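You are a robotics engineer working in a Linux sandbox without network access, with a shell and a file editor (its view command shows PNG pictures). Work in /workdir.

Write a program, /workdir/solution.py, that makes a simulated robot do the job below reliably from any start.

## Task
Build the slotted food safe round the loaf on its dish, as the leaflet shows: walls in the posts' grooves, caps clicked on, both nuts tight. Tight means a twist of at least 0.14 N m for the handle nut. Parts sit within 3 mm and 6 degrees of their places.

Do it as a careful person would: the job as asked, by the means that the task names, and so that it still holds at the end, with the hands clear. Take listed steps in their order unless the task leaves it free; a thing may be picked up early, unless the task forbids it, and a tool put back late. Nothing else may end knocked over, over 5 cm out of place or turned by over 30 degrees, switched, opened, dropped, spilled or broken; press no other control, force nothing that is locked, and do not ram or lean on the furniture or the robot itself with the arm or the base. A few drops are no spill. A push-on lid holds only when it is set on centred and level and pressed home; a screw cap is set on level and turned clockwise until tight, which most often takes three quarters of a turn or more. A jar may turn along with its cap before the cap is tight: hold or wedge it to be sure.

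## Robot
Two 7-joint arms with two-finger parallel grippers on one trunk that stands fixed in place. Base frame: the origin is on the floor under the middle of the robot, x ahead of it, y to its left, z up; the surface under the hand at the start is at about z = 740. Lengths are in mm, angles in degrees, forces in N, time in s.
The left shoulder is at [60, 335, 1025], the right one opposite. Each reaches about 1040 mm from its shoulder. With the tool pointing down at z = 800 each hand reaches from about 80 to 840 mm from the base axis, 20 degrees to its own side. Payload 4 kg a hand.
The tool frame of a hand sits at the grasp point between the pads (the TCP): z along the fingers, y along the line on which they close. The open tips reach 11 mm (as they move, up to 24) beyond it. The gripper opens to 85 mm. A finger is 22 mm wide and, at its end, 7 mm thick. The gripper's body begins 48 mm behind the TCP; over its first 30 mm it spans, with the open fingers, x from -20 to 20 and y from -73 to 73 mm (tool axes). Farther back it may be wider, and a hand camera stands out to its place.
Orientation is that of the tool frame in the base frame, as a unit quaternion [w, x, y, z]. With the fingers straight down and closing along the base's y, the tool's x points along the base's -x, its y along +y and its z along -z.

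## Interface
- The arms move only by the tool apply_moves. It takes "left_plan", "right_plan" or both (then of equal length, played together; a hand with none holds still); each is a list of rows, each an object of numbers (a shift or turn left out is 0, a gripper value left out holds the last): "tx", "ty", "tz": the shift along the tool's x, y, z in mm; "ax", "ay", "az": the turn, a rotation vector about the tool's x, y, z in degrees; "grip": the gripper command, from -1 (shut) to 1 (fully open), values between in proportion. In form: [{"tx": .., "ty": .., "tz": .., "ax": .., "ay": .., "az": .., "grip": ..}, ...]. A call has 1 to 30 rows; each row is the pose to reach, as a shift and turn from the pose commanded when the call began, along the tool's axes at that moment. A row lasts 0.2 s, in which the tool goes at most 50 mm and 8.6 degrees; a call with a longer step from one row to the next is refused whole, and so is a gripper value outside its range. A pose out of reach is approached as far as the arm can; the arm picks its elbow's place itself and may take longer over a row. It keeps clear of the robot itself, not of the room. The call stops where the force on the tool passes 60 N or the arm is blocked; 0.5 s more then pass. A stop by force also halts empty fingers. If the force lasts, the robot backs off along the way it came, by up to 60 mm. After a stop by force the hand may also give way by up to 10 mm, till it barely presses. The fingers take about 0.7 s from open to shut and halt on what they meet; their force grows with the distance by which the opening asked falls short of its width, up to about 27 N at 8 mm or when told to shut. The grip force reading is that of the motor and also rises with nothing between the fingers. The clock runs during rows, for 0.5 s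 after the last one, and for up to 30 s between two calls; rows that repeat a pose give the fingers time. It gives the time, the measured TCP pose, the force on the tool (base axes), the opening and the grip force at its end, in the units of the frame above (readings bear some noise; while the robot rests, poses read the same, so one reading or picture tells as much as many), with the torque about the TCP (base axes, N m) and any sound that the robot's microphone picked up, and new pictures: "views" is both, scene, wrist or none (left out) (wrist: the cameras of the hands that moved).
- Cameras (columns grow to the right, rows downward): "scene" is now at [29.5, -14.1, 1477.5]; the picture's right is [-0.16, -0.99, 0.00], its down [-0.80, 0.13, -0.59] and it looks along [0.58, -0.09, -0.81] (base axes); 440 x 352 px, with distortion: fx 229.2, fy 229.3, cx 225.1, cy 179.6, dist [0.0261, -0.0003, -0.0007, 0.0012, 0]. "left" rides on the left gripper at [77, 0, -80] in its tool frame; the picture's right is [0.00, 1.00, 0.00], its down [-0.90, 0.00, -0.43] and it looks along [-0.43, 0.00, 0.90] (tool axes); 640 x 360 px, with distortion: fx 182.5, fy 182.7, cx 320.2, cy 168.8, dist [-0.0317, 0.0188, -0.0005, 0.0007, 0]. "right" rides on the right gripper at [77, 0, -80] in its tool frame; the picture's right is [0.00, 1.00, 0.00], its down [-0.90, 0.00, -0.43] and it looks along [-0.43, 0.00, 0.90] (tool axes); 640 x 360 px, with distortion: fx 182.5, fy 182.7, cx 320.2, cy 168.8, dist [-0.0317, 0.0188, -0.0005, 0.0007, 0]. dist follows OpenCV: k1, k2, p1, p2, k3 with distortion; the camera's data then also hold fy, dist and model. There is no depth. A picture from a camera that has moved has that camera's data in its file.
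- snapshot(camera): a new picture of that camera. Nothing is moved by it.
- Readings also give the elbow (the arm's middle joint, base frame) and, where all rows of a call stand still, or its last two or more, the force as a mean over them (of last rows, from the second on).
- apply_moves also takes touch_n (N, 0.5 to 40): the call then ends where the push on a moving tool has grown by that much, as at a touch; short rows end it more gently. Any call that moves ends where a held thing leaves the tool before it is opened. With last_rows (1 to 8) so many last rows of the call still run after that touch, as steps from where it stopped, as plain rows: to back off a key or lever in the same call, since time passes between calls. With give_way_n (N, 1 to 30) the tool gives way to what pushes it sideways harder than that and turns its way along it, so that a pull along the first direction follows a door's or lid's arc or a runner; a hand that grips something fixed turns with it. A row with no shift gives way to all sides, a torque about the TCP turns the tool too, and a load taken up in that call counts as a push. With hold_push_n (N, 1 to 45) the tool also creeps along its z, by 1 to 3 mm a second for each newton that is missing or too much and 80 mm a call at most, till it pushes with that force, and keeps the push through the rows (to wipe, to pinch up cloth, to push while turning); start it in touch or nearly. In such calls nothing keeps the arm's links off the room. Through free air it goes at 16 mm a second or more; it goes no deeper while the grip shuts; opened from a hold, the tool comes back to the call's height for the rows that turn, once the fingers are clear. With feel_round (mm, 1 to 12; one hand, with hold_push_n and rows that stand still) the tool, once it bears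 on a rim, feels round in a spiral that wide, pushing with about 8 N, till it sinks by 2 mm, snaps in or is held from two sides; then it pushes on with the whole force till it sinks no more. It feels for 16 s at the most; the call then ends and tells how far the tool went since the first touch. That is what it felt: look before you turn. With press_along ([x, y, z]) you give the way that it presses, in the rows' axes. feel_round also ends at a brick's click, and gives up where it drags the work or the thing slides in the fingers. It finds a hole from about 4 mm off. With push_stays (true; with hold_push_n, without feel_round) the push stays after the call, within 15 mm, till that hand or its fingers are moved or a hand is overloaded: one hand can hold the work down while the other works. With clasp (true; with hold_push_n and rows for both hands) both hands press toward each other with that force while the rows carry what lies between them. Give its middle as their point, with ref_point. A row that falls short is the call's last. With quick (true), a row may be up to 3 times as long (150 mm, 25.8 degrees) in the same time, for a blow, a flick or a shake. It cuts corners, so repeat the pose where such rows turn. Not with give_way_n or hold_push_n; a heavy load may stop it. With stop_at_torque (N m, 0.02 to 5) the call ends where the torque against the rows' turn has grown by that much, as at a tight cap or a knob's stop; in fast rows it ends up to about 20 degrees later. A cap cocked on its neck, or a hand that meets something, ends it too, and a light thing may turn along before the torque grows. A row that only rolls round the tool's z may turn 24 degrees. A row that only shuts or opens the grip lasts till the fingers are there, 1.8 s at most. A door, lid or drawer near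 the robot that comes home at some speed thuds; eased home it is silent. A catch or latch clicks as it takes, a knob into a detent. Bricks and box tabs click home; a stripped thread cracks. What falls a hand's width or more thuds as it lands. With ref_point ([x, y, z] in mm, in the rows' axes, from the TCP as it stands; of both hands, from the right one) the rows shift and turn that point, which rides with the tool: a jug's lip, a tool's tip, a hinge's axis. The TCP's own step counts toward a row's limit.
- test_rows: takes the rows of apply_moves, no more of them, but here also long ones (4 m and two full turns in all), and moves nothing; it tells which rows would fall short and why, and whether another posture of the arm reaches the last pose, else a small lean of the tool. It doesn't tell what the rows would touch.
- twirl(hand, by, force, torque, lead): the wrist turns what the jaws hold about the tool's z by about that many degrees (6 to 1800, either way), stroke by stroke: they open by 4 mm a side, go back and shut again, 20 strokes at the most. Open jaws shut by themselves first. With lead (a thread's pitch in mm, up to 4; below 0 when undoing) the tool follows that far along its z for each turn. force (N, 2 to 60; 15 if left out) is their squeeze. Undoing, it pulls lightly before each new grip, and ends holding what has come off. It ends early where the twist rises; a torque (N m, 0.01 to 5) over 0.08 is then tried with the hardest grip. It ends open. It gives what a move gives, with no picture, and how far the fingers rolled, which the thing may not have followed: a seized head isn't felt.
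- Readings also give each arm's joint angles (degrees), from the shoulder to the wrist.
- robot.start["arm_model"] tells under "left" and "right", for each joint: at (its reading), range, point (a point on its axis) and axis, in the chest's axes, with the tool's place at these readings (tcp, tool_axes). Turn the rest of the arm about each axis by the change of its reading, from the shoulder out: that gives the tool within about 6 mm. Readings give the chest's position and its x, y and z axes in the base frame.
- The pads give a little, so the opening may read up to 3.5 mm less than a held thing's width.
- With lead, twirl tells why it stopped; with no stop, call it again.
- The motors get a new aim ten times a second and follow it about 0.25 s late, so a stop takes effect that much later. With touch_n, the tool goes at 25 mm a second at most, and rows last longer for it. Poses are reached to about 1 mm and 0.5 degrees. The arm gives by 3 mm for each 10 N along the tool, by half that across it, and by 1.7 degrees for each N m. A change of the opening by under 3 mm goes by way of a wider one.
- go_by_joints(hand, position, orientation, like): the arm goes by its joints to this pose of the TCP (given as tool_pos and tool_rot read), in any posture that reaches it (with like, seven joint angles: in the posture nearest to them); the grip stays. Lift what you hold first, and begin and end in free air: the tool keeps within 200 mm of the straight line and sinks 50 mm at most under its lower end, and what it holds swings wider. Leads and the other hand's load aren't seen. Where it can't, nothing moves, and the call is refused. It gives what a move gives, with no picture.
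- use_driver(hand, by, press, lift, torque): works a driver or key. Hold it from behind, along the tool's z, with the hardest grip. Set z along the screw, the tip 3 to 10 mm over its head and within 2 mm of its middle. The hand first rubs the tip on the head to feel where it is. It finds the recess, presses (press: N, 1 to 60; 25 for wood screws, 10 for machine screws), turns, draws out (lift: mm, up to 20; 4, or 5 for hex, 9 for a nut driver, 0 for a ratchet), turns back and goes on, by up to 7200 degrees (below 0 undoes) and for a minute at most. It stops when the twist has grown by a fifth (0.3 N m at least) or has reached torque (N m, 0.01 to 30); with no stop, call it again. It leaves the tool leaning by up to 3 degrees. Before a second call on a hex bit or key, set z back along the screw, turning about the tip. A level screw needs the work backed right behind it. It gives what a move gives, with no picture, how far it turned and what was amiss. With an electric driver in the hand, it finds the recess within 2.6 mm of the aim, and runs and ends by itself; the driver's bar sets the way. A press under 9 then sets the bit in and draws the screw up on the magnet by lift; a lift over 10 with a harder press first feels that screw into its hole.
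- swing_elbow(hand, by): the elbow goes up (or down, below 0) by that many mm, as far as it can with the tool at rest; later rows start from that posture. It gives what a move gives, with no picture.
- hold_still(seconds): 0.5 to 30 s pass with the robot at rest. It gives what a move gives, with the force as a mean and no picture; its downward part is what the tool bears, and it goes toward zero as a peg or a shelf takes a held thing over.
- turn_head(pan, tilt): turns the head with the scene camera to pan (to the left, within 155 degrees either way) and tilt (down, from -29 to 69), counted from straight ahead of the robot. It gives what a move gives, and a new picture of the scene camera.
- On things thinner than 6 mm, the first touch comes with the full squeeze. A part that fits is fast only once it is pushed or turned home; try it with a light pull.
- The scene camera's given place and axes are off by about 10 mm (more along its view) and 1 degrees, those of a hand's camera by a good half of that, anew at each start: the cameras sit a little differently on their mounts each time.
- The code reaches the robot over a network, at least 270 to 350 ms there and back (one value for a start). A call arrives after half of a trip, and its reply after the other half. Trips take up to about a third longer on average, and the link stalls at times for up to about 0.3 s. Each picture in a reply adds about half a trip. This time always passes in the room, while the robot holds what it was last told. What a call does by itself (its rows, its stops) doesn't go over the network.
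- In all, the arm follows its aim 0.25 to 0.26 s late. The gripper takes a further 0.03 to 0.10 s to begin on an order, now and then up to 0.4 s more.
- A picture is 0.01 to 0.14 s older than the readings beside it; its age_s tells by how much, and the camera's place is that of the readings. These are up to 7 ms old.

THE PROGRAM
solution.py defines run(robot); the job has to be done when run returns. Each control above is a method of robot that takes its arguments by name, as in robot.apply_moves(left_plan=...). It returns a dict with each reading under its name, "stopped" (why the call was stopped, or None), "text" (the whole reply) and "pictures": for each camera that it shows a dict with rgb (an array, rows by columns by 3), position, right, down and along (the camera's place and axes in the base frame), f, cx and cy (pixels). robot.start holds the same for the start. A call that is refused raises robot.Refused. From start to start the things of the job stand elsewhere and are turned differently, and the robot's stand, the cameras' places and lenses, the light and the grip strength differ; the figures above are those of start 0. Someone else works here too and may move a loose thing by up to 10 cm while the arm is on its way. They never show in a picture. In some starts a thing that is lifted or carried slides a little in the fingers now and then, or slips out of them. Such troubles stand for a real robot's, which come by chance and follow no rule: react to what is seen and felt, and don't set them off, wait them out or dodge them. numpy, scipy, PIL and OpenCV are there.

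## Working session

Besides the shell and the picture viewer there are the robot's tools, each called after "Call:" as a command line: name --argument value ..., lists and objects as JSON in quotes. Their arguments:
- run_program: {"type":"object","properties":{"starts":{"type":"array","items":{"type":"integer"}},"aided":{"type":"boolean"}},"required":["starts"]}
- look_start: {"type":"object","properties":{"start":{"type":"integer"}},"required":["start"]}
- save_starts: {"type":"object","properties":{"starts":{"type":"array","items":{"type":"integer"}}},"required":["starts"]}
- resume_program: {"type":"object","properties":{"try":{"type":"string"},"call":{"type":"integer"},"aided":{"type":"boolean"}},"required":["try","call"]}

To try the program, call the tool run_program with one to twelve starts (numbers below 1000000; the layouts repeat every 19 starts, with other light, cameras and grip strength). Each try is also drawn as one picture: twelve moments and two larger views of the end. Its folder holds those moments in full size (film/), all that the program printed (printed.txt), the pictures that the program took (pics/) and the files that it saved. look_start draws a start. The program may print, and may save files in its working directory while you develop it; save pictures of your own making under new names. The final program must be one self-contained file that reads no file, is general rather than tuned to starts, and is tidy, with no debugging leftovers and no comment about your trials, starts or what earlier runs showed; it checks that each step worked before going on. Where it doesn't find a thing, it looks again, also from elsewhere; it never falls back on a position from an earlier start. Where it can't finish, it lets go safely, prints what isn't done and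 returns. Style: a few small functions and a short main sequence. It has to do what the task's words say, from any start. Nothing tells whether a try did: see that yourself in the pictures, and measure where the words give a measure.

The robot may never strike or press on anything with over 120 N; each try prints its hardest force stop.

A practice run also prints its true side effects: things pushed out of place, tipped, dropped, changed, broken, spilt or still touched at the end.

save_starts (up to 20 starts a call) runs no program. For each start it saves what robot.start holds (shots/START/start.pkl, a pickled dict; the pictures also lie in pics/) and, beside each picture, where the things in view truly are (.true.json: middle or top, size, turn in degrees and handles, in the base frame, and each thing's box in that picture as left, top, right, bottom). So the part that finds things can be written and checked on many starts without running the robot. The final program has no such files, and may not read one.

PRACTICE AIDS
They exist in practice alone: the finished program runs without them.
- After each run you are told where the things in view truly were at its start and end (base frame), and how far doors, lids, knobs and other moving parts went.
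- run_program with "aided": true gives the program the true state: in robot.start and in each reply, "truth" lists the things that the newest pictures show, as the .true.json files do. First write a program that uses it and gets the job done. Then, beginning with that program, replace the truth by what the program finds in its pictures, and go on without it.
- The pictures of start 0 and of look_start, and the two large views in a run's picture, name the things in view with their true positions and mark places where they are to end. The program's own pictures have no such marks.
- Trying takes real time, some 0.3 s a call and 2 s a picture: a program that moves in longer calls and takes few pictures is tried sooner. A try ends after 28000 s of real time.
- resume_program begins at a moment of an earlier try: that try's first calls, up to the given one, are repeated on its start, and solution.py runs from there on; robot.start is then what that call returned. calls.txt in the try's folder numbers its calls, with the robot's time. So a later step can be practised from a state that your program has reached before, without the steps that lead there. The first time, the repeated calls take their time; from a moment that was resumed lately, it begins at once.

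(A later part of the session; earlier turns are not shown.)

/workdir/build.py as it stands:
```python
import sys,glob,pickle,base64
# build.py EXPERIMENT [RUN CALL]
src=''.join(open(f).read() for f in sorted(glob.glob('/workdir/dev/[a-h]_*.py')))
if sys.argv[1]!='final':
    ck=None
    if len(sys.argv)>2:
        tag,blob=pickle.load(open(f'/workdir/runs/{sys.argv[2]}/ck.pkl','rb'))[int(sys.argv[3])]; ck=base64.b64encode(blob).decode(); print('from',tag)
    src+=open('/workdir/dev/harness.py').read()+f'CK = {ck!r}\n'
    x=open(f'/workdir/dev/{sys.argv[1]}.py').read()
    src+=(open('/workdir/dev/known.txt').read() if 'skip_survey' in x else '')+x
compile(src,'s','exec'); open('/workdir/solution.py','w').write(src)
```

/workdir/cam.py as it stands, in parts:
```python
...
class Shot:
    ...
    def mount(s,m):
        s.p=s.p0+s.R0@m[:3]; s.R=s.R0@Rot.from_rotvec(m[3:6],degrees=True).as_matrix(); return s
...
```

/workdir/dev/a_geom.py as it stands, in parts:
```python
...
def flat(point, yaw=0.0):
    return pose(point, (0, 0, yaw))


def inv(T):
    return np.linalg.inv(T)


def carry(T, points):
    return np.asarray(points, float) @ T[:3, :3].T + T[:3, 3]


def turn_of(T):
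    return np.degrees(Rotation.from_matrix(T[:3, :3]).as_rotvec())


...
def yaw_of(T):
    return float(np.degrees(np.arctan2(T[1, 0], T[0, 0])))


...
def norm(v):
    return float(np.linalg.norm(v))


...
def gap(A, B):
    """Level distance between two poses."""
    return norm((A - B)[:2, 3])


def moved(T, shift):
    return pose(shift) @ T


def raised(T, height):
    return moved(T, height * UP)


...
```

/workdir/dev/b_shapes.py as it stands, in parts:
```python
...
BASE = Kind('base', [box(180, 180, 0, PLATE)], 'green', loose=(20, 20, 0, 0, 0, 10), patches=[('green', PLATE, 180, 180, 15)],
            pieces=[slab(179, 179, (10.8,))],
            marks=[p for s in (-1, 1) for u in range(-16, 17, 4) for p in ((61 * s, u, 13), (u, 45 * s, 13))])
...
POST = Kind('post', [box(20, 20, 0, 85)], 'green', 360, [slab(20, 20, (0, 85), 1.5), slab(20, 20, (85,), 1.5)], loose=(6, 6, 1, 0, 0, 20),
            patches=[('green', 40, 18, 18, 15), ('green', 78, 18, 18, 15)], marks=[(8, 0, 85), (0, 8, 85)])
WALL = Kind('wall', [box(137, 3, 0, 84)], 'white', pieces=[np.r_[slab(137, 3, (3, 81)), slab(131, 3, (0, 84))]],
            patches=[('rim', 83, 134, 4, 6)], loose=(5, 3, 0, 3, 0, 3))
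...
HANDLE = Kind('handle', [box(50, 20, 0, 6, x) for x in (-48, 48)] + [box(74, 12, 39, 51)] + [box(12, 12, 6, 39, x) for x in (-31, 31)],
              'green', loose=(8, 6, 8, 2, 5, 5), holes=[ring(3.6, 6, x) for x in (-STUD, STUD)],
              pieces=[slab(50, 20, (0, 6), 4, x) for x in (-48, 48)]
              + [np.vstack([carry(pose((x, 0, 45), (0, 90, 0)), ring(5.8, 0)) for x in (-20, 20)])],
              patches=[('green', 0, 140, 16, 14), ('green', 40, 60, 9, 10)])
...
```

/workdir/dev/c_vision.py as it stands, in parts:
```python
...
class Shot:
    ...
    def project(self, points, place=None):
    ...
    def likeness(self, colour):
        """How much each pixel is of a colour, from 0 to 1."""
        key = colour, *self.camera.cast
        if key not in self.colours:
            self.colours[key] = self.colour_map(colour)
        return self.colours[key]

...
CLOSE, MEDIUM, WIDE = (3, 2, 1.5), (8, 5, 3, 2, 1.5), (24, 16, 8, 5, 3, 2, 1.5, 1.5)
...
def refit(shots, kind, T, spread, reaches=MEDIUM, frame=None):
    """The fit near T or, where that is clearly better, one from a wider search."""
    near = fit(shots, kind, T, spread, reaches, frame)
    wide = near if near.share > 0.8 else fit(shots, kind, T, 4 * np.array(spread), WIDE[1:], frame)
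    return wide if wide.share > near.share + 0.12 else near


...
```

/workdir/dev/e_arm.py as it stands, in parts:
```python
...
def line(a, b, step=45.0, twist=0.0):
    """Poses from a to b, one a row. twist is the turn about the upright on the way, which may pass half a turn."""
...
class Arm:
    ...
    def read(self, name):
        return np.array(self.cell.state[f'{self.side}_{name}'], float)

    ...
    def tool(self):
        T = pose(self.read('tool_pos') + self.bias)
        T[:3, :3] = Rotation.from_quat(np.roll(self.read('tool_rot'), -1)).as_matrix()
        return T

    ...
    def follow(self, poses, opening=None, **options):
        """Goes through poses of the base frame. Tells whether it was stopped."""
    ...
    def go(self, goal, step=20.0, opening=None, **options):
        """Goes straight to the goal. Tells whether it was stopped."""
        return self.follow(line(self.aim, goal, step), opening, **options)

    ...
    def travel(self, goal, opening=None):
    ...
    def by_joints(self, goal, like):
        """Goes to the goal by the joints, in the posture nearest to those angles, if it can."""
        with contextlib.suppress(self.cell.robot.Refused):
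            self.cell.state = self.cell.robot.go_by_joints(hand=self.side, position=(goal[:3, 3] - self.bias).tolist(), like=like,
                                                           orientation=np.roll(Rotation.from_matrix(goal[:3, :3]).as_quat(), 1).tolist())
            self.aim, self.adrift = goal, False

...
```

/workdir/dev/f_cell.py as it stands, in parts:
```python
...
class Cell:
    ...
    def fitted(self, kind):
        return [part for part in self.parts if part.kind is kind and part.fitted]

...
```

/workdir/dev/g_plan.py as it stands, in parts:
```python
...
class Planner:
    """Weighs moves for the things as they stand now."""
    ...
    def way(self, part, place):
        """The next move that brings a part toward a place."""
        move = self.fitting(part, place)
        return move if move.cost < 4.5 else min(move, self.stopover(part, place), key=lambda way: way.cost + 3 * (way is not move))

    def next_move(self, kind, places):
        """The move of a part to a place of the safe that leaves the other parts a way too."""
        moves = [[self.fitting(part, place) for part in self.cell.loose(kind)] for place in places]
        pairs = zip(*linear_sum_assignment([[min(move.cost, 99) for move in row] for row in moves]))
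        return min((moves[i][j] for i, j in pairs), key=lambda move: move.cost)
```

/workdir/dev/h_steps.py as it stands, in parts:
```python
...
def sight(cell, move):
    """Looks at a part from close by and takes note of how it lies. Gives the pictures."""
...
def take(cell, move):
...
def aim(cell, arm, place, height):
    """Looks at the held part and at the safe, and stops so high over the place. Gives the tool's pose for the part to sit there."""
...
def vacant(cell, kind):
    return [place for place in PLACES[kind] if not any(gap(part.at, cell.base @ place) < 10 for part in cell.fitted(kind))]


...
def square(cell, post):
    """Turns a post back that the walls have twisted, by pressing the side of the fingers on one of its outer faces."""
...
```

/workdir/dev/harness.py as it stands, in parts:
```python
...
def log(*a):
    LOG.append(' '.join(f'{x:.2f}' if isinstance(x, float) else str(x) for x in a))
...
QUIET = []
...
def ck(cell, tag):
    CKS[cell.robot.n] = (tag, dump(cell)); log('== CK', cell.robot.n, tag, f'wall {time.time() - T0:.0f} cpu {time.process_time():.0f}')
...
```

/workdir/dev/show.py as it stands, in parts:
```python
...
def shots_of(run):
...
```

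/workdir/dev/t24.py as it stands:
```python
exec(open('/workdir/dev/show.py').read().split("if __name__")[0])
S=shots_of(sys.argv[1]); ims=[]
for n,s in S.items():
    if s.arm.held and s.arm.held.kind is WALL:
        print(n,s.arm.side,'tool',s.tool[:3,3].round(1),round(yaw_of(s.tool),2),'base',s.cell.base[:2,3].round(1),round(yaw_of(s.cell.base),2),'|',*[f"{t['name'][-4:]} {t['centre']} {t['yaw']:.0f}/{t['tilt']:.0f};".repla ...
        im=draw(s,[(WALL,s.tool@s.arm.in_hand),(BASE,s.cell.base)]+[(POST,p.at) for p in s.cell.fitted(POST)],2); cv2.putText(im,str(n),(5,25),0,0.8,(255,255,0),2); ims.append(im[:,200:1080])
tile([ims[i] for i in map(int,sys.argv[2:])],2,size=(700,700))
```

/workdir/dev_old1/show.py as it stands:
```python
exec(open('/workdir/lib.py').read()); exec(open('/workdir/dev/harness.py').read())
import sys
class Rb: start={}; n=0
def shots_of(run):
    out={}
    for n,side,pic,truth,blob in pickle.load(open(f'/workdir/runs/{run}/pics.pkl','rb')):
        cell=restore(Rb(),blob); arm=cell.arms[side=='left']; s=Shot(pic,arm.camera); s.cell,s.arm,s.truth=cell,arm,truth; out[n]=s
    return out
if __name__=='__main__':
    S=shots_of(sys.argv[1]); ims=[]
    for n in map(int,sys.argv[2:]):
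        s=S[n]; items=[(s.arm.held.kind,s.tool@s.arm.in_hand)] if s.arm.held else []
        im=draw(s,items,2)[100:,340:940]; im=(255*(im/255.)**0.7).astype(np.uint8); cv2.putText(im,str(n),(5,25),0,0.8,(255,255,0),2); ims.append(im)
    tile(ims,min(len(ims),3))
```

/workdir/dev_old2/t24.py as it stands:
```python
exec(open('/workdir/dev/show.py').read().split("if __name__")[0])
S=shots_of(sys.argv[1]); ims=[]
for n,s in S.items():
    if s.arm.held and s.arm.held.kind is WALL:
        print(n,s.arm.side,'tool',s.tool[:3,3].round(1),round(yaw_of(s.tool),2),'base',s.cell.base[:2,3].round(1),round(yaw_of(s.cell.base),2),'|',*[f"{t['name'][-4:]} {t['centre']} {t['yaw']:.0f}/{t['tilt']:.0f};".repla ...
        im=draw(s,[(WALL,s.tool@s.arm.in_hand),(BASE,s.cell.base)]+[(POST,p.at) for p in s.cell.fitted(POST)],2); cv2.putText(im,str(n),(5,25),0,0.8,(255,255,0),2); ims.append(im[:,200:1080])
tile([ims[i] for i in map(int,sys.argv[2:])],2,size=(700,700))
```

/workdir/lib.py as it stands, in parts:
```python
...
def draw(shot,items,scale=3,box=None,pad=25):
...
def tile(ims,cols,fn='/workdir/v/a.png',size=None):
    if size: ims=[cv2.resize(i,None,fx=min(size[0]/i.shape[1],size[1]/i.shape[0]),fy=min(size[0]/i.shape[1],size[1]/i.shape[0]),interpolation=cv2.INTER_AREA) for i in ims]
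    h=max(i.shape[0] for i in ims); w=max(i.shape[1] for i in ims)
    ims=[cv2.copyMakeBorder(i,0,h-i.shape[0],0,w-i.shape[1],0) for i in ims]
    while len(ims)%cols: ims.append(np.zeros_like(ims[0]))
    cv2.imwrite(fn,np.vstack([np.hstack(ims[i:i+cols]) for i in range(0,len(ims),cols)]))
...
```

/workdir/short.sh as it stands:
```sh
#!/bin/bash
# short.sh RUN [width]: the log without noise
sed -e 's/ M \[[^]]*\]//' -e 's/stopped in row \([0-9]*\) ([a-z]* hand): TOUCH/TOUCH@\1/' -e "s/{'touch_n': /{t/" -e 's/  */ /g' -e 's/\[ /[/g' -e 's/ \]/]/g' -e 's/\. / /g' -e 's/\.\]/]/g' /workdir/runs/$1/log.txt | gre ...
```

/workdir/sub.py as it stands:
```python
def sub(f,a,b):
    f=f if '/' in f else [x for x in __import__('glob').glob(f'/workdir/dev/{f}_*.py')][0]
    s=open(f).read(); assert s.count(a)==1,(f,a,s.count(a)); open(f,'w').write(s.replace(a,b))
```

```bash
cd /workdir; cat > /tmp/ed2.py <<'EOF'
from sub import sub
sub('h', '''    poses = line(arm.tool, raised(goal, 25), 5)''', '''    poses = line(arm.aim, raised(goal, 25), 5)''')
sub('h', '''    arm.go(raised(arm.tool, 40), 14)''', '''    arm.go(raised(arm.aim, 40), 14)''')
sub('h', '''(2, 0.3, 0.7, 3 if kind is HANDLE else 0.3, 2, 0.3)''', '''(2, 0.3, 2.5 if kind is WALL else 0.7, 3 if kind is HANDLE else 0.3, 2, 0.3)''')
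sub('h', '''line(arm.tool, raised(goal, height + 4), 5) + [raised(goal, height)] * 2, touch_n=6):
        arm.go(raised(arm.tool, 15))''', '''line(arm.aim, raised(goal, height + 4), 5) + [raised(goal, height)] * 2, touch_n=3):
        arm.go(raised(arm.aim, 15))''')
EOF
PYTHONPATH=/workdir python3 /tmp/ed2.py
cat > dev/x7.py <<'EOF'

def experiment(cell):
    for arm in cell.arms: arm.by_joints(arm.tool, arm.read('joint angles').tolist())
    move = Planner(cell).next_move(WALL, vacant(cell, WALL)); sight(cell, move)
    move = Planner(cell).way(move.part, move.place); take(cell, move)
    arm=move.arm; place=inv(cell.base)@move.goal; E=85
    arm.travel(raised(move.goal @ inv(arm.in_hand), 113))
    def down(): return (-arm.aim[2, :3]).tolist()
    def H(goal): return float((arm.tool-goal)[2,3])
    def tap(goal,touch,top=2.5):
        return arm.follow([raised(goal,E+h) for h in np.arange(top,-6.1,-0.7)],touch_n=touch)
    def shifted(goal,x,y,yaw):
        P=goal@arm.in_hand; return P@flat((x,y,0),yaw)@inv(arm.in_hand)
    tests=[('tap',(0,0,0)),('push',(0,2.2,0)),('push',(0,-2.2,0.5)),('tap',(0,2.2,0)),('push',(1.5,2,-0.7)),('tap',(-1.5,-2,0.7)),('push',(-2,-2.5,0)),('tap',(0,0,0))]
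    for how,off in tests:
        g0=aim(cell,arm,place,E+5); goal=shifted(g0,*off); log('TEST',how,off)
        blocked=tap(goal,2); log('E first',blocked,H(goal),(inv(g0@arm.in_hand)@arm.tool@arm.in_hand)[:2,3].round(1))
        for y in (1.3,-1.3,2.6,-2.6,0,3.6,-3.6):
            if not blocked: break
            g=shifted(goal,0,y,0)
            if how=='tap':
                arm.follow([raised(moved(goal,(*(arm.aim-goal)[:2,3],0)),E+2.5),raised(g,E+2.5)])
                blocked=tap(g,2)
            else:
                to=raised(g,(arm.aim-g)[2,3])
                arm.follow(line(arm.aim,to,0.4)+[to],hold_push_n=2.5,press_along=down()); blocked=H(goal)>E-4.5
            log('E',how,y,blocked,H(goal),(inv(g0@arm.in_hand)@arm.tool@arm.in_hand)[:2,3].round(1))
        arm.go(raised(arm.tool,E+20-H(goal)),8)
        ck(cell,'test')
EOF
python3 build.py x7 016_start120 132
```

```text
from post
```

Call:
resume_program --try "016_start120" --call 132 --aided true

```text
start 120: the program ran to its end; ended at 481 s after 77 calls; force stops 0; side effects: fs wall3 is still touched; picture: runs/018_start120/film.png
truly, at the start (base frame, mm): cake dish middle [397.0, -270.0, 758.0], turned -86.0 degrees; carrot cake loaf middle [480.0, -486.0, 770.0], turned 47.0 degrees; corner post middle [387.0, 30.0, 792.0], turned -90.0 degrees; corner post middle [387.0, -28.0, 792.0], turned -180.0 degrees; corner post middle [387.0, -86.0, 792.0], turned 90.0 degrees; corner post middle [387.0, -144.0, 792.0], turned 0.0 degrees; slotted wall middle [369.0, 270.0, 792.0], turned -90.0 degrees; slotted wall middle [414.0, 270.0, 792.0], turned -90.0 degrees; slotted wall middle [459.0, 270.0, 792.0], turned -90.0 degrees; slotted wall middle [504.0, 270.0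, 792.0], turned -90.0 degrees; slotted roof middle [587.0, -305.0, 761.0], turned -87.0 degrees; bow handle middle [542.0, 69.0, 776.0], turned -9.0 degrees; rod cap middle [721.0, 374.0, 748.0], turned 81.0 degrees; rod cap middle [721.0, 198.0, 748.0], turned 130.0 degrees; rod cap middle [477.0, 402.0, 748.0], turned 154.0 degrees; rod cap middle [358.0, 73.0, 758.0], turned -35.0 degrees
truly, at the end (base frame, mm): cake dish middle [573.0, -71.0, 770.0], turned -90.0 degrees; carrot cake loaf middle [573.0, -71.0, 786.0], turned -90.0 degrees; corner post middle [498.0, 4.0, 804.0], turned -90.0 degrees; corner post middle [647.0, -146.0, 804.0], turned 90.0 degrees; corner post middle [648.0, 3.0, 804.0], turned -180.0 degrees; corner post middle [497.0, -146.0, 804.0], turned -1.0 degrees; slotted wall middle [369.0, 270.0, 792.0], turned -90.0 degrees; slotted wall middle [414.0, 270.0, 792.0], turned -90.0 degrees; slotted wall middle [459.0, 270.0, 792.0], turned -90.0 degrees; slotted wall middle [498.0, -72.0, 908.0], turned -90.0 degrees; slotted roof middle [587.0, -305.0, 761.0], turned -87.0 degrees; bow handle middle [542.0, 69.0, 776.0], turned -9.0 degrees; rod cap middle [721.0, 198.0, 748.0], turned 130.0 degrees; rod cap middle [477.0, 402.0, 748.0], turned 154.0 degrees; rod cap middle [358.0, 73.0, 758.0], turned -35.0 degrees; food safe base middle [572.0, -71.0, 805.0], turned -90.0 degrees
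```

```bash
cd /workdir; ./short.sh 018_start120 200 | sed -e "s/'press_along.*}/}/" -e 's/ op [0-9.]* [0-9.]*//' | cut -c1-150
```

```text
#133 t324 go_by r [646.6 3.2 884.8] F [-0.2 0.1 0.7] 
#134 t325 go_by l [327.8 600.9 1028] F [0 -0.2 -0.4] 
SIGHT wall left 0.31 [502.3 269.7 750.1]
#135 t331 apply r 24 [327.8 -602.2 1027.2] F [0.7 1.4 1.1] e [-1.7 -2.3 -2.8] 0.2
#136 t335 apply l 17 [503.3 270.8 877.7] F [-0.2 -0.6 0.2] e [-2.8 0.7 -1.3] 0.2
 fit wall share 0.93 105 shift [0.4 0.4 -0] turn [0 -0.3 0.2] at [502.7 270.1 750.1] yaw 90.08
 VS wall [0.4 0.1 0 0.1 2.3 3] base None
TAKE wall left 0.00 grip 0.00 [502.7 270.1 750.1] tilt 2.34 lean 2.34 -> [0 75 12 0 0 -0] lean 0.00
#138 t339 apply l 11 {t6} [506 269.7 833.3] F [-0.2 -0.2 0] e [-0.1 -0.8 -0.7] 0.1
#139 t341 apply l 1 [505.6 269.8 833.7] F [-1.3 -0.1 -0.1] e [-0.5 -0.7 -0.3] 0.1
#140 t342 apply l 3 [507.6 269.4 875.2] F [0.4 -0.1 0.4] e [1.5 -1.1 1.2] 0.2
#141 t346 apply l 15 [502.3 -69.6 957.7] F [0.3 -0.5 -1.2] e [4.4 1.3 -1] 0.2
 fit wall share 0.86 106 shift [-0.9 -0.7 -0.7] turn [-0.3 0.5 0] at [501.8 -69.4 873.3] yaw 89.38
 fit base share 0.92 188 shift [0.4 -0.7 0] turn [0 0 -0] at [573.3 -71.9 750] yaw 89.54
#143 t349 apply l 6 {t3} [498.4 -71.3 936.2] F [0.1 0.9 0.1] e [0.1 0.2 -0.2] 0.4
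 VS wall [0.2 -0.2 3.3 0.4 0.6 0] base None
 off [0.1 0.23]
TEST tap (0, 0, 0)
#144 t351 apply l 13 {t2} [498.2 -70.9 934.5] F [-0.8 0.6 0.7] TOUCH@5 e [-0.1 0.6 0] 0.2
E first True 88.13 [0.9 0.2]
#145 t352 apply l 2 [495.6 -72.4 933] F [-0.2 0.1 0.2] e [-1.4 -0.9 -0.9] 0.2
#146 t355 apply l 13 {t2} [497.1 -71.6 924] F [0.2 0.7 -0.6] e [0.1 -0.1 -1.5] 0.2
E tap 1.30 False 77.63 [0.1 1.3]
#147 t357 apply l 4 [497.1 -71.6 950.1] F [-0.5 -0.1 0] e [0 -0 -1.3] 0.0
== CK 147 test wall 52 cpu 1
 fit wall share 0.90 104 shift [-0.3 1 -0.6] turn [0.3 0.2 -0] at [497.1 -70.1 864.6] yaw 89.38
 fit base share 0.94 154 shift [-0.1 -0.1 0] turn [0 0 0] at [573.3 -72.1 750] yaw 89.57
#149 t360 apply l 5 {t3} [496.8 -71.7 935.5] F [0.2 -1.1 -0.2] e [-1.4 0.5 -1.6] 0.3
 VS wall [-0.7 0.5 2.6 0.4 0.6 1] base None
 off [-1.37 0.52]
TEST push (0, 2.2, 0)
#150 t363 apply l 13 {t2} [495.4 -72.3 923.8] F [0.4 0.2 0.2] e [-0.6 -0.1 -2.4] 0.3
E first False 76.74 [-0.2 2.6]
#151 t365 apply l 4 [494.7 -72.2 950.8] F [-0.1 -0.9 0.2] e [-0.7 0.1 -1.3] 0.0
== CK 151 test wall 69 cpu 2
 fit wall share 0.90 102 shift [-0.2 0.5 -0.5] turn [0.4 0.2 0] at [494.8 -71.1 864.8] yaw 89.42
 fit base share 0.94 151 shift [-0.1 -0 0] turn [0 0 0.1] at [573.1 -72.1 750] yaw 89.69
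#153 t368 apply l 5 {t3} [497.6 -73 935.8] F [-0.3 -0.5 -0.3] e [-0.4 -0.6 -1.9] 0.4
 VS wall [-0.2 0.6 1.8 0.4 0.3 1] base None
 off [-0.4 -0.63]
TEST push (0, -2.2, 0.5)
#154 t369 apply l 13 {t2} [500.5 -72.2 934.3] F [-1 0.7 0.2] TOUCH@3 e [0.3 0.2 -0] 0.1
E first True 86.64 [0.4 -2.4]
#155 t371 apply l 5 {'hold_push_n': 2.5, } [499.7 -72.5 933.8] F [0.2 -0.3 1.9] e [0.8 -0.1 -0.5] 0.3
E push 1.30 True 86.14 [-0.5 -1.7]
#156 t373 apply l 6 {'hold_push_n': 2.5, } [501.5 -72.2 933.7] F [-0.8 0.8 2.6] e [-0 0.2 -0.1] 0.3
E push -1.30 True 86.04 [-0.2 -3.3]
#157 t376 apply l 11 {'hold_push_n': 2.5, } [497.5 -72.1 933.5] F [0.9 -0.5 2.2] e [-0.1 0.3 -0.2] 0.2
E push 2.60 True 85.84 [-0 0.6]
#158 t380 apply l 15 {'hold_push_n': 2.5, } [503.1 -72.7 933.5] F [-0.6 -0.3 2.3] e [0.3 -0.3 -0] 0.3
E push -2.60 True 85.84 [-0.6 -4.8]
#159 t383 apply l 9 {'hold_push_n': 2.5, } [499.7 -72.4 933.6] F [0.2 -0.3 2.3] e [-0.5 -0 0.1] 0.2
E push 0 True 85.94 [-0.3 -1.9]
#160 t386 apply l 9 {'hold_push_n': 2.5, } [497.6 -72.4 933.4] F [0.6 -0.2 2.7] e [1 -0 -0.2] 0.2
E push 3.60 True 85.74 [-0.3 0.5]
#161 t390 apply l 17 {'hold_push_n': 2.5, } [502.8 -72.5 933.3] F [-0.6 0.3 2.5] e [-1 -0.1 -0.1] 0.3
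E push -3.60 True 85.64 [-0.5 -4.6]
#162 t391 apply l 3 [503.8 -71.1 952.2] F [-0.2 0.4 -0.4] e [1 1.4 -0.5] 0.2
== CK 162 test wall 135 cpu 2
 fit wall share 0.84 104 shift [0.1 -1.7 -0.4] turn [-1 -0 0] at [503.6 -72.6 866.3] yaw 90.20
 fit base share 0.95 188 shift [-0.1 0.1 0] turn [0 0 -0] at [573 -72 750] yaw 89.66
#164 t394 apply l 5 {t3} [497.9 -72.2 937.4] F [0 0.6 -0.6] e [-0 -0.1 -0.6] 0.1
 VS wall [-0.4 -0.5 1.3 0.2 1.4 1] base None
 off [-0.02 -0.14]
TEST tap (0, 2.2, 0)
#165 t397 apply l 13 {t2} [496 -71.9 926.4] F [-1.1 -0.5 -0.5] e [0.3 0.1 -0.7] 0.1
E first False 78.39 [0.3 2]
#166 t399 apply l 4 [496.4 -71.5 953.1] F [0.4 -0.7 -1.4] e [0.4 0.4 0.1] 0.1
== CK 166 test wall 148 cpu 2
 fit wall share 0.93 103 shift [-0.1 0.9 0] turn [0.3 0.1 -0.1] at [496.3 -70.3 867.2] yaw 89.62
 fit base share 0.73 197 shift [-0 -0 0] turn [0 0 -0.1] at [573 -72 750] yaw 89.53
 fit base share 0.77 188 shift [0 0 0] turn [0 0 -0.3] at [573.1 -71.9 750] yaw 89.38
#168 t402 apply l 5 {t3} [498.4 -72.1 937.9] F [0 -0.4 -0.1] e [0.4 0.2 -0.1] 0.3
 VS wall [-0.7 0.4 1.2 -0.4 0.4 1] base None
 off [0.43 0.16]
TEST push (1.5, 2, -0.7)
#169 t405 apply l 13 {t2} [496.3 -69.7 926] F [0.6 -0.6 0.5] e [0.3 1 -1.1] 0.3
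E first False 78.01 [2.2 1.6]
#170 t407 apply l 4 [496.9 -69.2 952] F [0.2 -0.2 0.7] e [0.6 0.5 -1] 0.3
== CK 170 test wall 163 cpu 3
 fit wall share 0.84 104 shift [0 -0.8 -0.3] turn [-0.6 0 0.1] at [497.5 -69.1 866] yaw 88.96
 fit base share 0.82 188 shift [0.2 0.1 0] turn [0 0 0.2] at [573.2 -72 750] yaw 89.69
#172 t410 apply l 5 {t3} [497.4 -73.4 938.5] F [0.4 0 -0.3] e [-0.6 -0.9 0.3] 0.3
 VS wall [-0.6 0.3 1 -0 0.6 1] base None
 off [-0.63 -0.95]
TEST tap (-1.5, -2, 0.7)
#173 t412 apply l 13 {t2} [500.3 -73.8 934.8] F [0.1 -0.1 0.8] TOUCH@6 e [0.3 0.2 0] 0.2
E first True 86.60 [-1.5 -2.5]
#174 t413 apply l 2 [499.2 -73.4 935.9] F [0.3 -0.8 0.5] e [0.5 0.6 0.2] 0.2
#175 t415 apply l 13 {t2} [499.3 -74.3 934.7] F [-1.1 0.1 0.8] TOUCH@6 e [0.6 -0.3 0] 0.3
E tap 1.30 True 86.50 [-2.3 -1.6]
#176 t416 apply l 2 [501.8 -74 935.8] F [0.4 0 0.1] e [0.5 -0 0.1] 0.2
#177 t418 apply l 13 {t2} [501.9 -73.9 934.9] F [0.3 1.2 0.4] TOUCH@5 e [0.6 0.1 0] 0.2
E tap -1.30 True 86.70 [-1.6 -4.1]
#178 t420 apply l 2 [497.9 -74.3 936.1] F [-0.3 0.4 -1.2] e [0.5 -0.3 0.4] 0.2
#179 t422 apply l 13 {t2} [497.1 -73.1 934.5] F [-0.3 0 0] TOUCH@6 e [-0.3 0.9 0] 0.3
E tap 2.60 True 86.30 [-1.1 0.7]
#180 t423 apply l 2 [502.3 -73.8 935.3] F [-0.3 0.1 -0.1] e [-0.3 0.1 -0.4] 0.2
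#181 t425 apply l 13 {t2} [502.6 -73.7 934.6] F [0.3 0 1.6] TOUCH@5 e [-0 0.2 0] 0.3
E tap -2.60 True 86.40 [-1.6 -4.9]
#182 t426 apply l 2 [500 -73.2 936.2] F [0 0.2 0.2] e [-0 0.8 0.5] 0.2
#183 t428 apply l 13 {t2} [500.3 -73.3 934.8] F [0.3 0.7 0.3] TOUCH@5 e [0.3 0.7 0] 0.2
E tap 0 True 86.60 [-1 -2.5]
#184 t429 apply l 2 [497 -74.2 934.8] F [0.1 0.4 -0.3] e [0.6 -0.2 -0.9] 0.2
#185 t432 apply l 13 {t2} [497 -72.8 934.8] F [0.3 -0.2 0.2] TOUCH@7 e [0.6 1.2 0] 0.3
E tap 3.60 True 86.60 [-0.8 0.8]
#186 t433 apply l 2 [503.2 -72.6 934.7] F [-0.7 -0.6 0.1] e [-0.4 1.3 -1] 0.3
#187 t435 apply l 13 {t2} [504.8 -72.8 934.5] F [-0.2 0.5 0.9] TOUCH@5 e [1.2 1.1 0] 0.3
E tap -3.60 True 86.30 [-0.7 -7]
#188 t436 apply l 3 [505.1 -72.9 953.4] F [0 -0.8 -0.8] e [0.3 -0.1 0.2] 0.2
== CK 188 test wall 227 cpu 3
 fit wall share 0.89 104 shift [-0.1 -0.1 0] turn [-0.1 0.1 0] at [505.8 -71.9 867.2] yaw 90.40
 fit base share 0.95 198 shift [0.1 -0 0] turn [0 0 0.1] at [573.3 -72 750] yaw 89.77
#190 t439 apply l 5 {t3} [498.8 -72.1 938.5] F [-0.5 0 -0.1] e [0.7 0.5 0.3] 0.2
 VS wall [-0.4 0.3 1.2 0.4 0.3 1] base None
 off [0.7 0.54]
TEST push (-2, -2.5, 0)
#191 t441 apply l 13 {t2} [501.2 -74.3 934.8] F [0.5 -0.6 0.2] TOUCH@6 e [0.6 0.3 0] 0.3
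E first True 86.62 [-1.9 -3.3]
#192 t443 apply l 5 {'hold_push_n': 2.5, } [500.5 -73.9 934.6] F [0.9 -0.4 2] e [1.2 0.7 -0.2] 0.5
E push 1.30 True 86.42 [-1.9 -2.7]
#193 t445 apply l 5 {'hold_push_n': 2.5, } [501 -74.4 934.5] F [-0.7 1 2.8] e [-0.9 0.3 -0.1] 0.5
E push -1.30 True 86.32 [-2.4 -3]
#194 t448 apply l 9 {'hold_push_n': 2.5, } [498.3 -75.2 934.3] F [0.8 0.6 1.3] e [0.3 -0.6 -0.2] 0.5
E push 2.60 True 86.12 [-3.2 -0.5]
#195 t451 apply l 14 {'hold_push_n': 2.5, } [503.2 -74.1 934.4] F [-1.2 -0.3 2] e [0 0.6 0.1] 0.3
E push -2.60 True 86.22 [-1.8 -5.2]
#196 t454 apply l 8 {'hold_push_n': 2.5, } [501 -75 934.7] F [0.3 0.2 0.8] e [0.4 -0.4 0.3] 0.3
E push 0 True 86.52 [-2.6 -3.1]
#197 t457 apply l 12 {'hold_push_n': 2.5, } [496.8 -74.7 934.7] F [0.7 0.7 2.7] e [-0.2 -0.1 0] 0.3
E push 3.60 True 86.52 [-2.3 1.1]
#198 t462 apply l 20 {'hold_push_n': 2.5, } [503.8 -74.9 934.4] F [-1 0.6 3] e [-0.4 -0.2 -0.3] 0.2
E push -3.60 True 86.22 [-2.5 -5.7]
#199 t464 apply l 3 [504.2 -74.7 952.7] F [-0.3 0.2 -0.7] e [0.4 0.2 -0.5] 0.4
== CK 199 test wall 295 cpu 3
 fit wall share 0.87 104 shift [0 -0.3 -0] turn [-0.2 -0 0] at [504.3 -74.1 866.2] yaw 89.91
 fit base share 0.94 199 shift [-0.2 -0.3 0] turn [0 0 -0] at [573.1 -72.3 750] yaw 89.75
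#201 t466 apply l 5 {t3} [498 -71.2 937.4] F [-0.1 -0.8 0] e [0 1.6 -0.8] 0.3
 VS wall [-0.8 0 1.2 -0.1 0.2 1] base None
 off [0.02 1.64]
TEST tap (0, 0, 0)
#202 t468 apply l 13 {t2} [499.4 -71 934.1] F [0.8 -0.5 0.1] TOUCH@5 e [1.4 1.8 0] 0.3
E first True 85.86 [1.6 -1.5]
#203 t469 apply l 2 [497.3 -72.6 936] F [0.5 -0.2 -0.7] e [0.6 0.2 0.3] 0.3
#204 t471 apply l 13 {t2} [497.7 -72.7 934.5] F [-0.4 -0.6 0.3] TOUCH@5 e [1 0.1 0] 0.3
E tap 1.30 True 86.26 [-0.2 0.3]
#205 t472 apply l 2 [499.5 -70.6 936.4] F [0.3 0.1 -0.8] e [0.2 2.2 0.7] 0.3
#206 t474 apply l 13 {t2} [500.1 -72 934.8] F [0.2 0.9 -0.2] TOUCH@4 e [0.8 0.8 0] 0.3
E tap -1.30 True 86.56 [0.6 -2.2]
#207 t476 apply l 2 [496.2 -72.6 935.8] F [-0.2 -0.4 -0.1] e [0.8 0.2 0.1] 0.3
#208 t479 apply l 13 {t2} [495.5 -72.8 927.2] F [0.4 0.1 -0.1] e [0.1 0 -0.1] 0.3
E tap 2.60 False 78.96 [-0.2 2.4]
#209 t481 apply l 4 [497.6 -73.4 954.4] F [-1.3 -0.6 -0.2] e [2.1 -0.6 1.2] 0.1
== CK 209 test wall 322 cpu 3
== CK 209 end wall 322 cpu 3
```

```bash
cd /workdir; python3 dev/t24.py 018_start120 0 1 | cut -c1-260
```

```text
142 left tool [502.7 -69.6 957.9] -90.66 base [572.9 -71.2] 89.55 | dish [573, -71, 770] -90/0; post [498, 4, 804] -90/0; post [647, -146, 804] 90/0; post [648, 3, 804] -180/0; post [497, -146, 804] 0/0; wall [502, -69, 912] -91/0;
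148 left tool [497.5 -71.9 949.7] -90.62 base [573.3 -71.9] 89.54 | dish [573, -71, 770] -90/0; post [498, 4, 804] -89/0; post [647, -146, 804] 90/0; post [648, 3, 804] -180/0; post [497, -146, 804] 0/0; wall [498, -71, 904] -91/1;
152 left tool [494.8 -72.7 950.5] -90.6 base [573.3 -72.1] 89.57 | dish [573, -71, 770] -90/0; post [498, 4, 804] -89/0; post [647, -146, 804] 90/0; post [648, 3, 804] -180/0; post [497, -146, 804] 0/0; wall [495, -72, 905] -91/1;
163 left tool [503.7 -71.3 952.4] -89.83 base [573.1 -72.1] 89.69 | dish [573, -71, 770] -90/0; post [498, 4, 804] -86/0; post [647, -146, 804] 90/0; post [648, 3, 804] -180/0; post [497, -146, 804] 0/0; wall [504, -71, 907] -90/1;
167 left tool [496.3 -72.2 953.2] -90.36 base [573. -72.] 89.66 | dish [573, -71, 770] -90/0; post [498, 4, 804] -88/0; post [647, -146, 804] 90/0; post [648, 3, 804] -180/0; post [497, -146, 804] 0/0; wall [497, -71, 908] -90/1;
171 left tool [497.3 -69.5 952.3] -91.07 base [573. -72.] 89.53 | dish [573, -71, 770] -90/0; post [498, 4, 804] -90/0; post [647, -146, 804] 90/0; post [648, 3, 804] -180/0; post [497, -146, 804] 0/0; wall [498, -69, 907] -91/1;
189 left tool [505.5 -72.8 953.4] -89.66 base [573.2 -72. ] 89.69 | dish [573, -71, 770] -90/0; post [498, 4, 804] -90/0; post [647, -146, 804] 90/0; post [648, 3, 804] -180/0; post [497, -146, 804] 0/0; wall [506, -72, 908] -90/1;
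200 left tool [504.1 -75.1 952.5] -90.19 base [573.3 -72. ] 89.77 | dish [573, -71, 770] -90/0; post [498, 4, 804] -90/0; post [647, -146, 804] 90/0; post [648, 3, 804] -180/0; post [497, -146, 804] -1/0; wall [505, -74, 907] -90/1;
```

View /workdir/v/a.png

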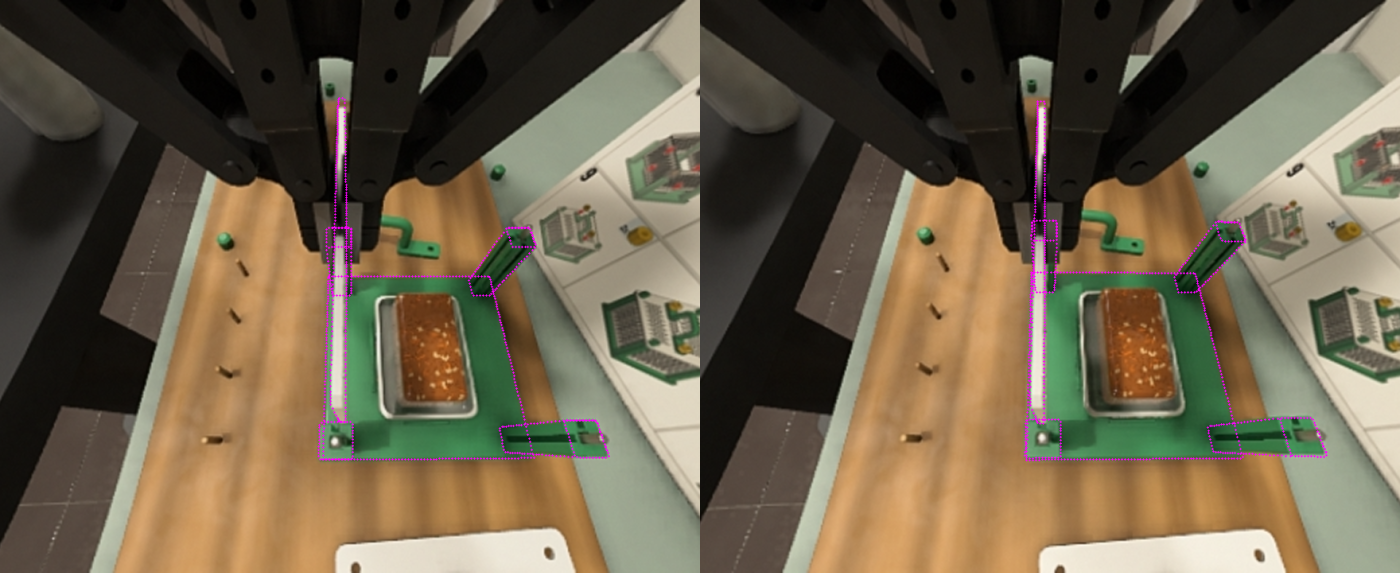

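```bash
cd /workdir; cat > dev/t25.py <<'EOF'
exec(open('/workdir/dev/show.py').read().split("if __name__")[0])
S=shots_of(sys.argv[1]); ims=[]
for n in map(int,sys.argv[2:]):
    s=S[n]; P=min(s.cell.fitted(POST),key=lambda p:gap(p.at,s.place)); c=s.project(carry(P.at,[[0,0,85]]))[0]
    k=10; r=34
    for items in ([],[(WALL,s.tool@s.arm.in_hand),(BASE,s.cell.base),(POST,P.at)]):
        im=draw(s,items,k)[::-1,::-1]; x,y=(c*k).astype(int); im=im[max(y-r*k,0):y+r*k,x-r*k:x+r*k][::-1,::-1]
        ims.append((255*(im/255.)**0.7).astype(np.uint8))
    print(n,s.camera.mount[:3,3].round(2),turn_of(s.camera.mount).round(2),(s.arm.in_hand[:3,3]).round(2),turn_of(s.arm.in_hand).round(2))
tile(ims,2)
EOF
python3 dev/t25.py 018_start120 148 152
```

```text
148 [-3.58  0.    0.66] [0.02 0.11 0.03] [-0.03  0.91 84.59] [  -0.06 -179.66    0.84]
152 [-3.58  0.    0.66] [0.02 0.11 0.03] [-1.03  1.25 85.15] [ -0.   179.99  -1.22]
```

View /workdir/v/a.png

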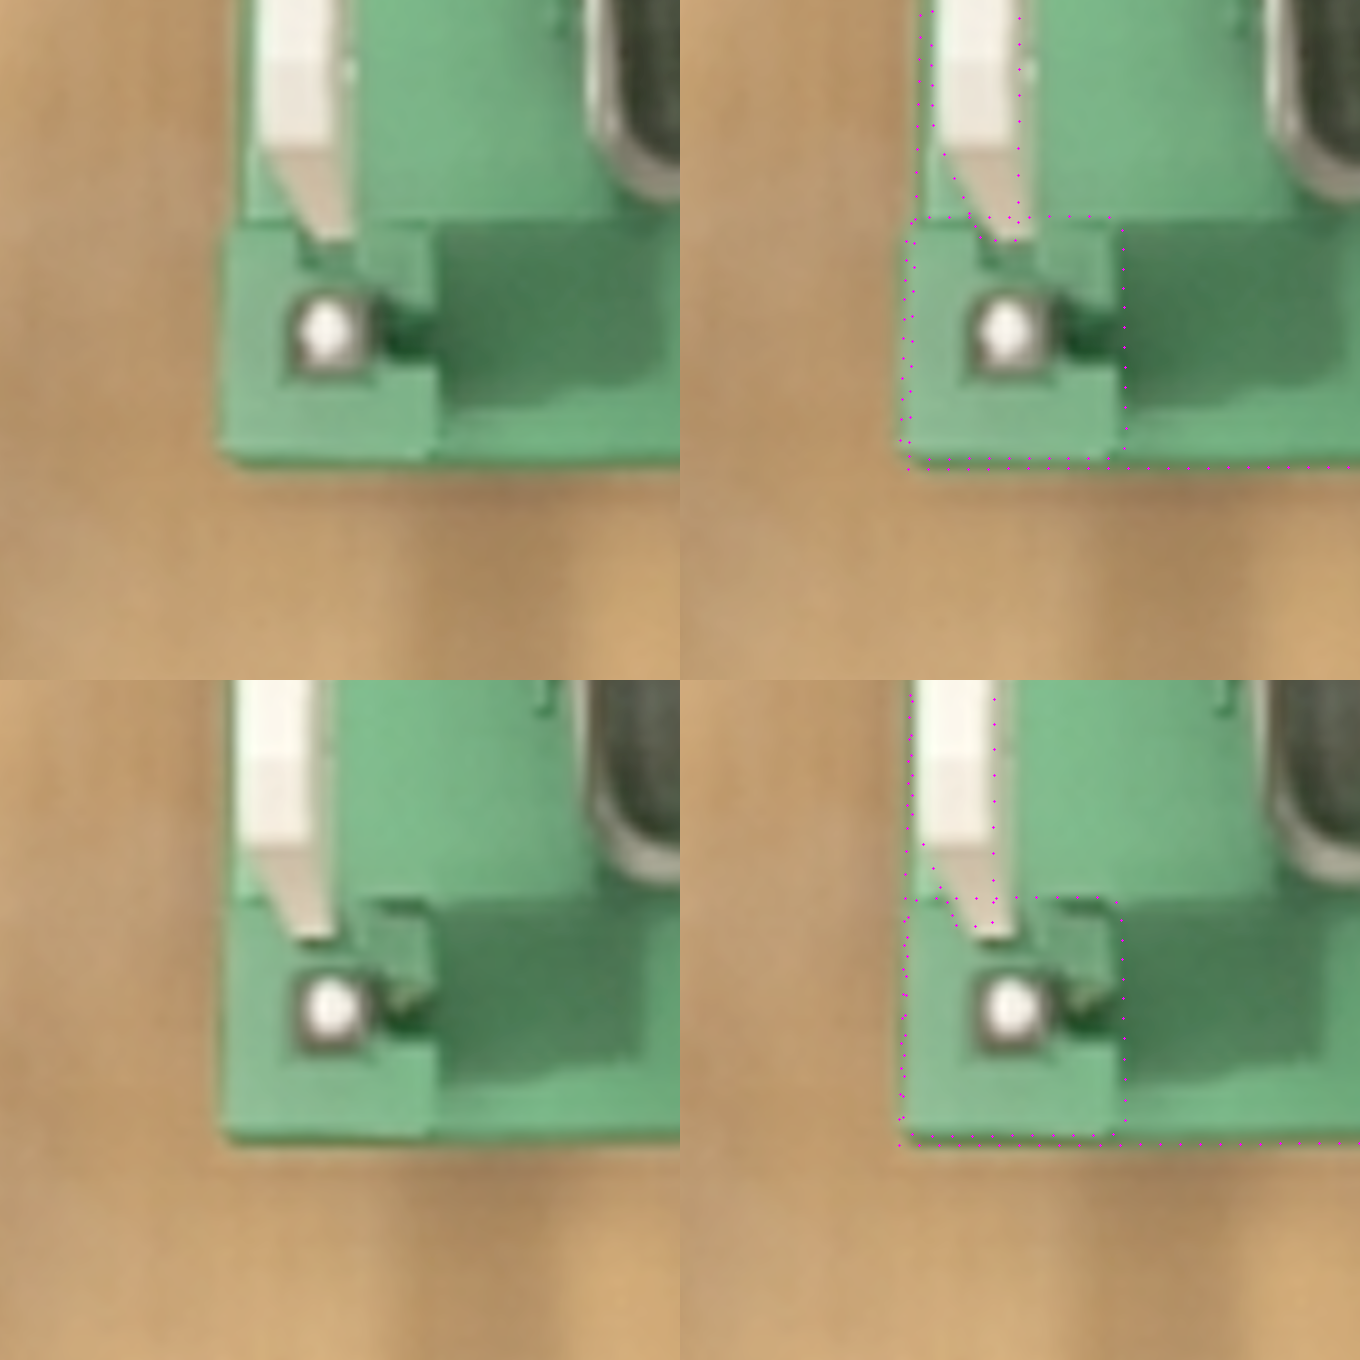

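```bash
cd /workdir; cat > dev/t26.py <<'EOF'
exec(open('/workdir/dev/show.py').read().split("if __name__")[0])
QUIET.append(1)
def truth_base(s):
    B=s.cell.base; est=[]
    for t in s.truth or []:
        c=np.array(t['centre'],float); l=carry(inv(B),c)
        if t['name'] in('food safe base',) or t['name']=='cake dish' and norm(l[:2])<8: est.append(c[:2]-B[:2,3])
        if t['name']=='corner post' and abs(l[2]-54.5)<2 and norm(np.abs(l[:2])-75)<10: est.append(c[:2]-carry(B,np.r_[np.sign(l[:2])*75,0])[:2])
    return B[:2,3]+np.mean(est,0) if len(est)>2 else None
def cases(runs):
    for run in runs:
        for n,s in shots_of(run).items():
            if s.cell.base is not None and gap(s.tool,s.cell.base)<130 and truth_base(s) is not None: yield run,n,s
if __name__=='__main__':
    E=[]
    for run,n,s in cases(sys.argv[1:]):
        f=refit([s],BASE,s.cell.base,(1,1,0,0,0,0.4),CLOSE); e=f.at[:2,3]-truth_base(s); E.append(e)
        print(run[:3],n,s.arm.side[0],s.arm.held.kind.name if s.arm.held else '-',e.round(1),round(yaw_of(f.at),1),round(f.share,2),f.shown,end=' | ' if len(E)%3 else '\n')
    print('\nrms',np.sqrt(np.mean(np.square(E),0)),'mean',np.mean(E,0))
EOF
python3 dev/t26.py 016_start120 018_start120
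cat > /tmp/v.py <<'EOF'
exec(open('/workdir/dev/t26.py').read().split("if __name__=='__main__':\n    E")[0])
s=shots_of('016_start120')[178]
im=draw(s,[(BASE,s.cell.base)],4); like=cv2.resize((s.likeness('green')*255).astype(np.uint8)[::-1,::-1],None,fx=4,fy=4,interpolation=cv2.INTER_NEAREST)
tile([im[560:1300,800:1600],np.dstack([like]*3)[560:1300,800:1600]],2)
EOF
python3 /tmp/v.py
```

```text
016 101 r post [0.8 0.5] 90.3 0.95 117 | 016 105 r - [0.6 0.2] 90.0 0.91 174 | 016 114 r post [ 0.9 -0.2] 90.1 1.0 102
016 118 r - [ 1.3 -0.2] 89.4 0.94 160 | 016 127 r post [-0.5  0.6] 89.8 0.94 101 | 016 131 r - [ 0.3 -0. ] 89.5 0.75 156
016 141 l wall [ 0.3 -0.5] 89.6 0.99 138 | 016 147 l wall [ 1.  -1.1] 89.0 0.71 189 | 016 153 l wall [ 0.7 -0.4] 89.4 0.78 201
016 166 r - [0.1 0.2] 90.2 0.87 145 | 016 168 r - [ 0.8 -0.4] 90.0 0.95 165 | 016 170 r - [0.  0.3] 90.3 0.96 147
016 178 r wall [ 2.2 -0.1] 90.0 0.64 162 | 016 184 r wall [0.4 0.8] 89.4 0.79 160 | 016 190 r wall [ 0.6 -0.5] 87.3 0.87 166
016 196 r - [1.2 0.3] 87.1 0.71 178 | 016 206 r - [1.3 0.2] 86.8 0.79 124 | 016 208 r - [ 1.  -0.1] 86.9 0.96 125
016 210 r - [1.2 0.6] 87.2 0.79 161 | 016 219 l wall [ 0.8 -0.6] 86.8 0.98 98 | 016 225 l - [ 0.8 -0.8] 86.6 0.86 165
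016 233 l wall [ 0.6 -0.5] 86.6 0.65 166 | 016 239 l wall [ 0.5 -0.4] 87.0 0.86 164 | 016 245 l wall [ 0.3 -0. ] 88.6 0.84 160
016 258 r - [0.5 0.3] 88.7 0.91 89 | 016 260 r - [ 1.5 -0.3] 88.7 0.96 123 | 016 262 r - [0.6 0.6] 88.9 0.97 129
016 271 r - [0.9 0.4] 88.7 0.93 89 | 016 273 r - [ 1.5 -0.4] 88.8 0.94 125 | 016 275 r - [0.4 0.3] 88.9 0.95 128
016 289 r - [ 1.2 -0.4] 89.1 0.96 162 | 016 291 r - [0.7 0.1] 88.9 1.0 44 | 016 302 l - [ 0.  -0.3] 88.8 0.81 162
016 304 l - [ 0.7 -0.3] 88.8 1.0 43 | 016 312 r - [0.7 0.4] 88.7 0.91 90 | 016 314 r - [0.5 0.5] 88.9 0.96 129
016 316 r - [ 1.2 -0.1] 88.8 0.93 125 | 016 333 r - [0.7 0.2] 88.7 0.89 90 | 016 335 r - [ 1.4 -0.4] 88.7 0.94 122
016 337 r - [0.5 0.8] 88.7 0.92 130 | 016 351 r - [ 1.1 -0.2] 89.0 0.94 159 | 016 353 r - [0.6 0. ] 88.9 1.0 44
016 364 l - [ 1.  -0.5] 88.9 0.8 163 | 016 366 l - [ 0.5 -0.5] 88.8 1.0 43 | 018 142 l wall [ 0.7 -0.7] 89.5 0.92 188
018 148 l wall [ 0.7 -0.9] 89.6 0.94 154 | 018 152 l wall [ 0.5 -0.9] 89.7 0.94 151 | 018 163 l wall [ 0.4 -0.8] 89.7 0.95 188
018 167 l wall [ 0.4 -0.8] 89.5 0.73 197 | 018 171 l wall [ 0.6 -0.8] 89.7 0.82 188 | 018 189 l wall [ 0.7 -0.8] 89.8 0.95 198
018 200 l wall [ 0.5 -1.1] 89.8 0.94 199 | 
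rms [0.86 0.52] mean [ 0.74 -0.17]
```

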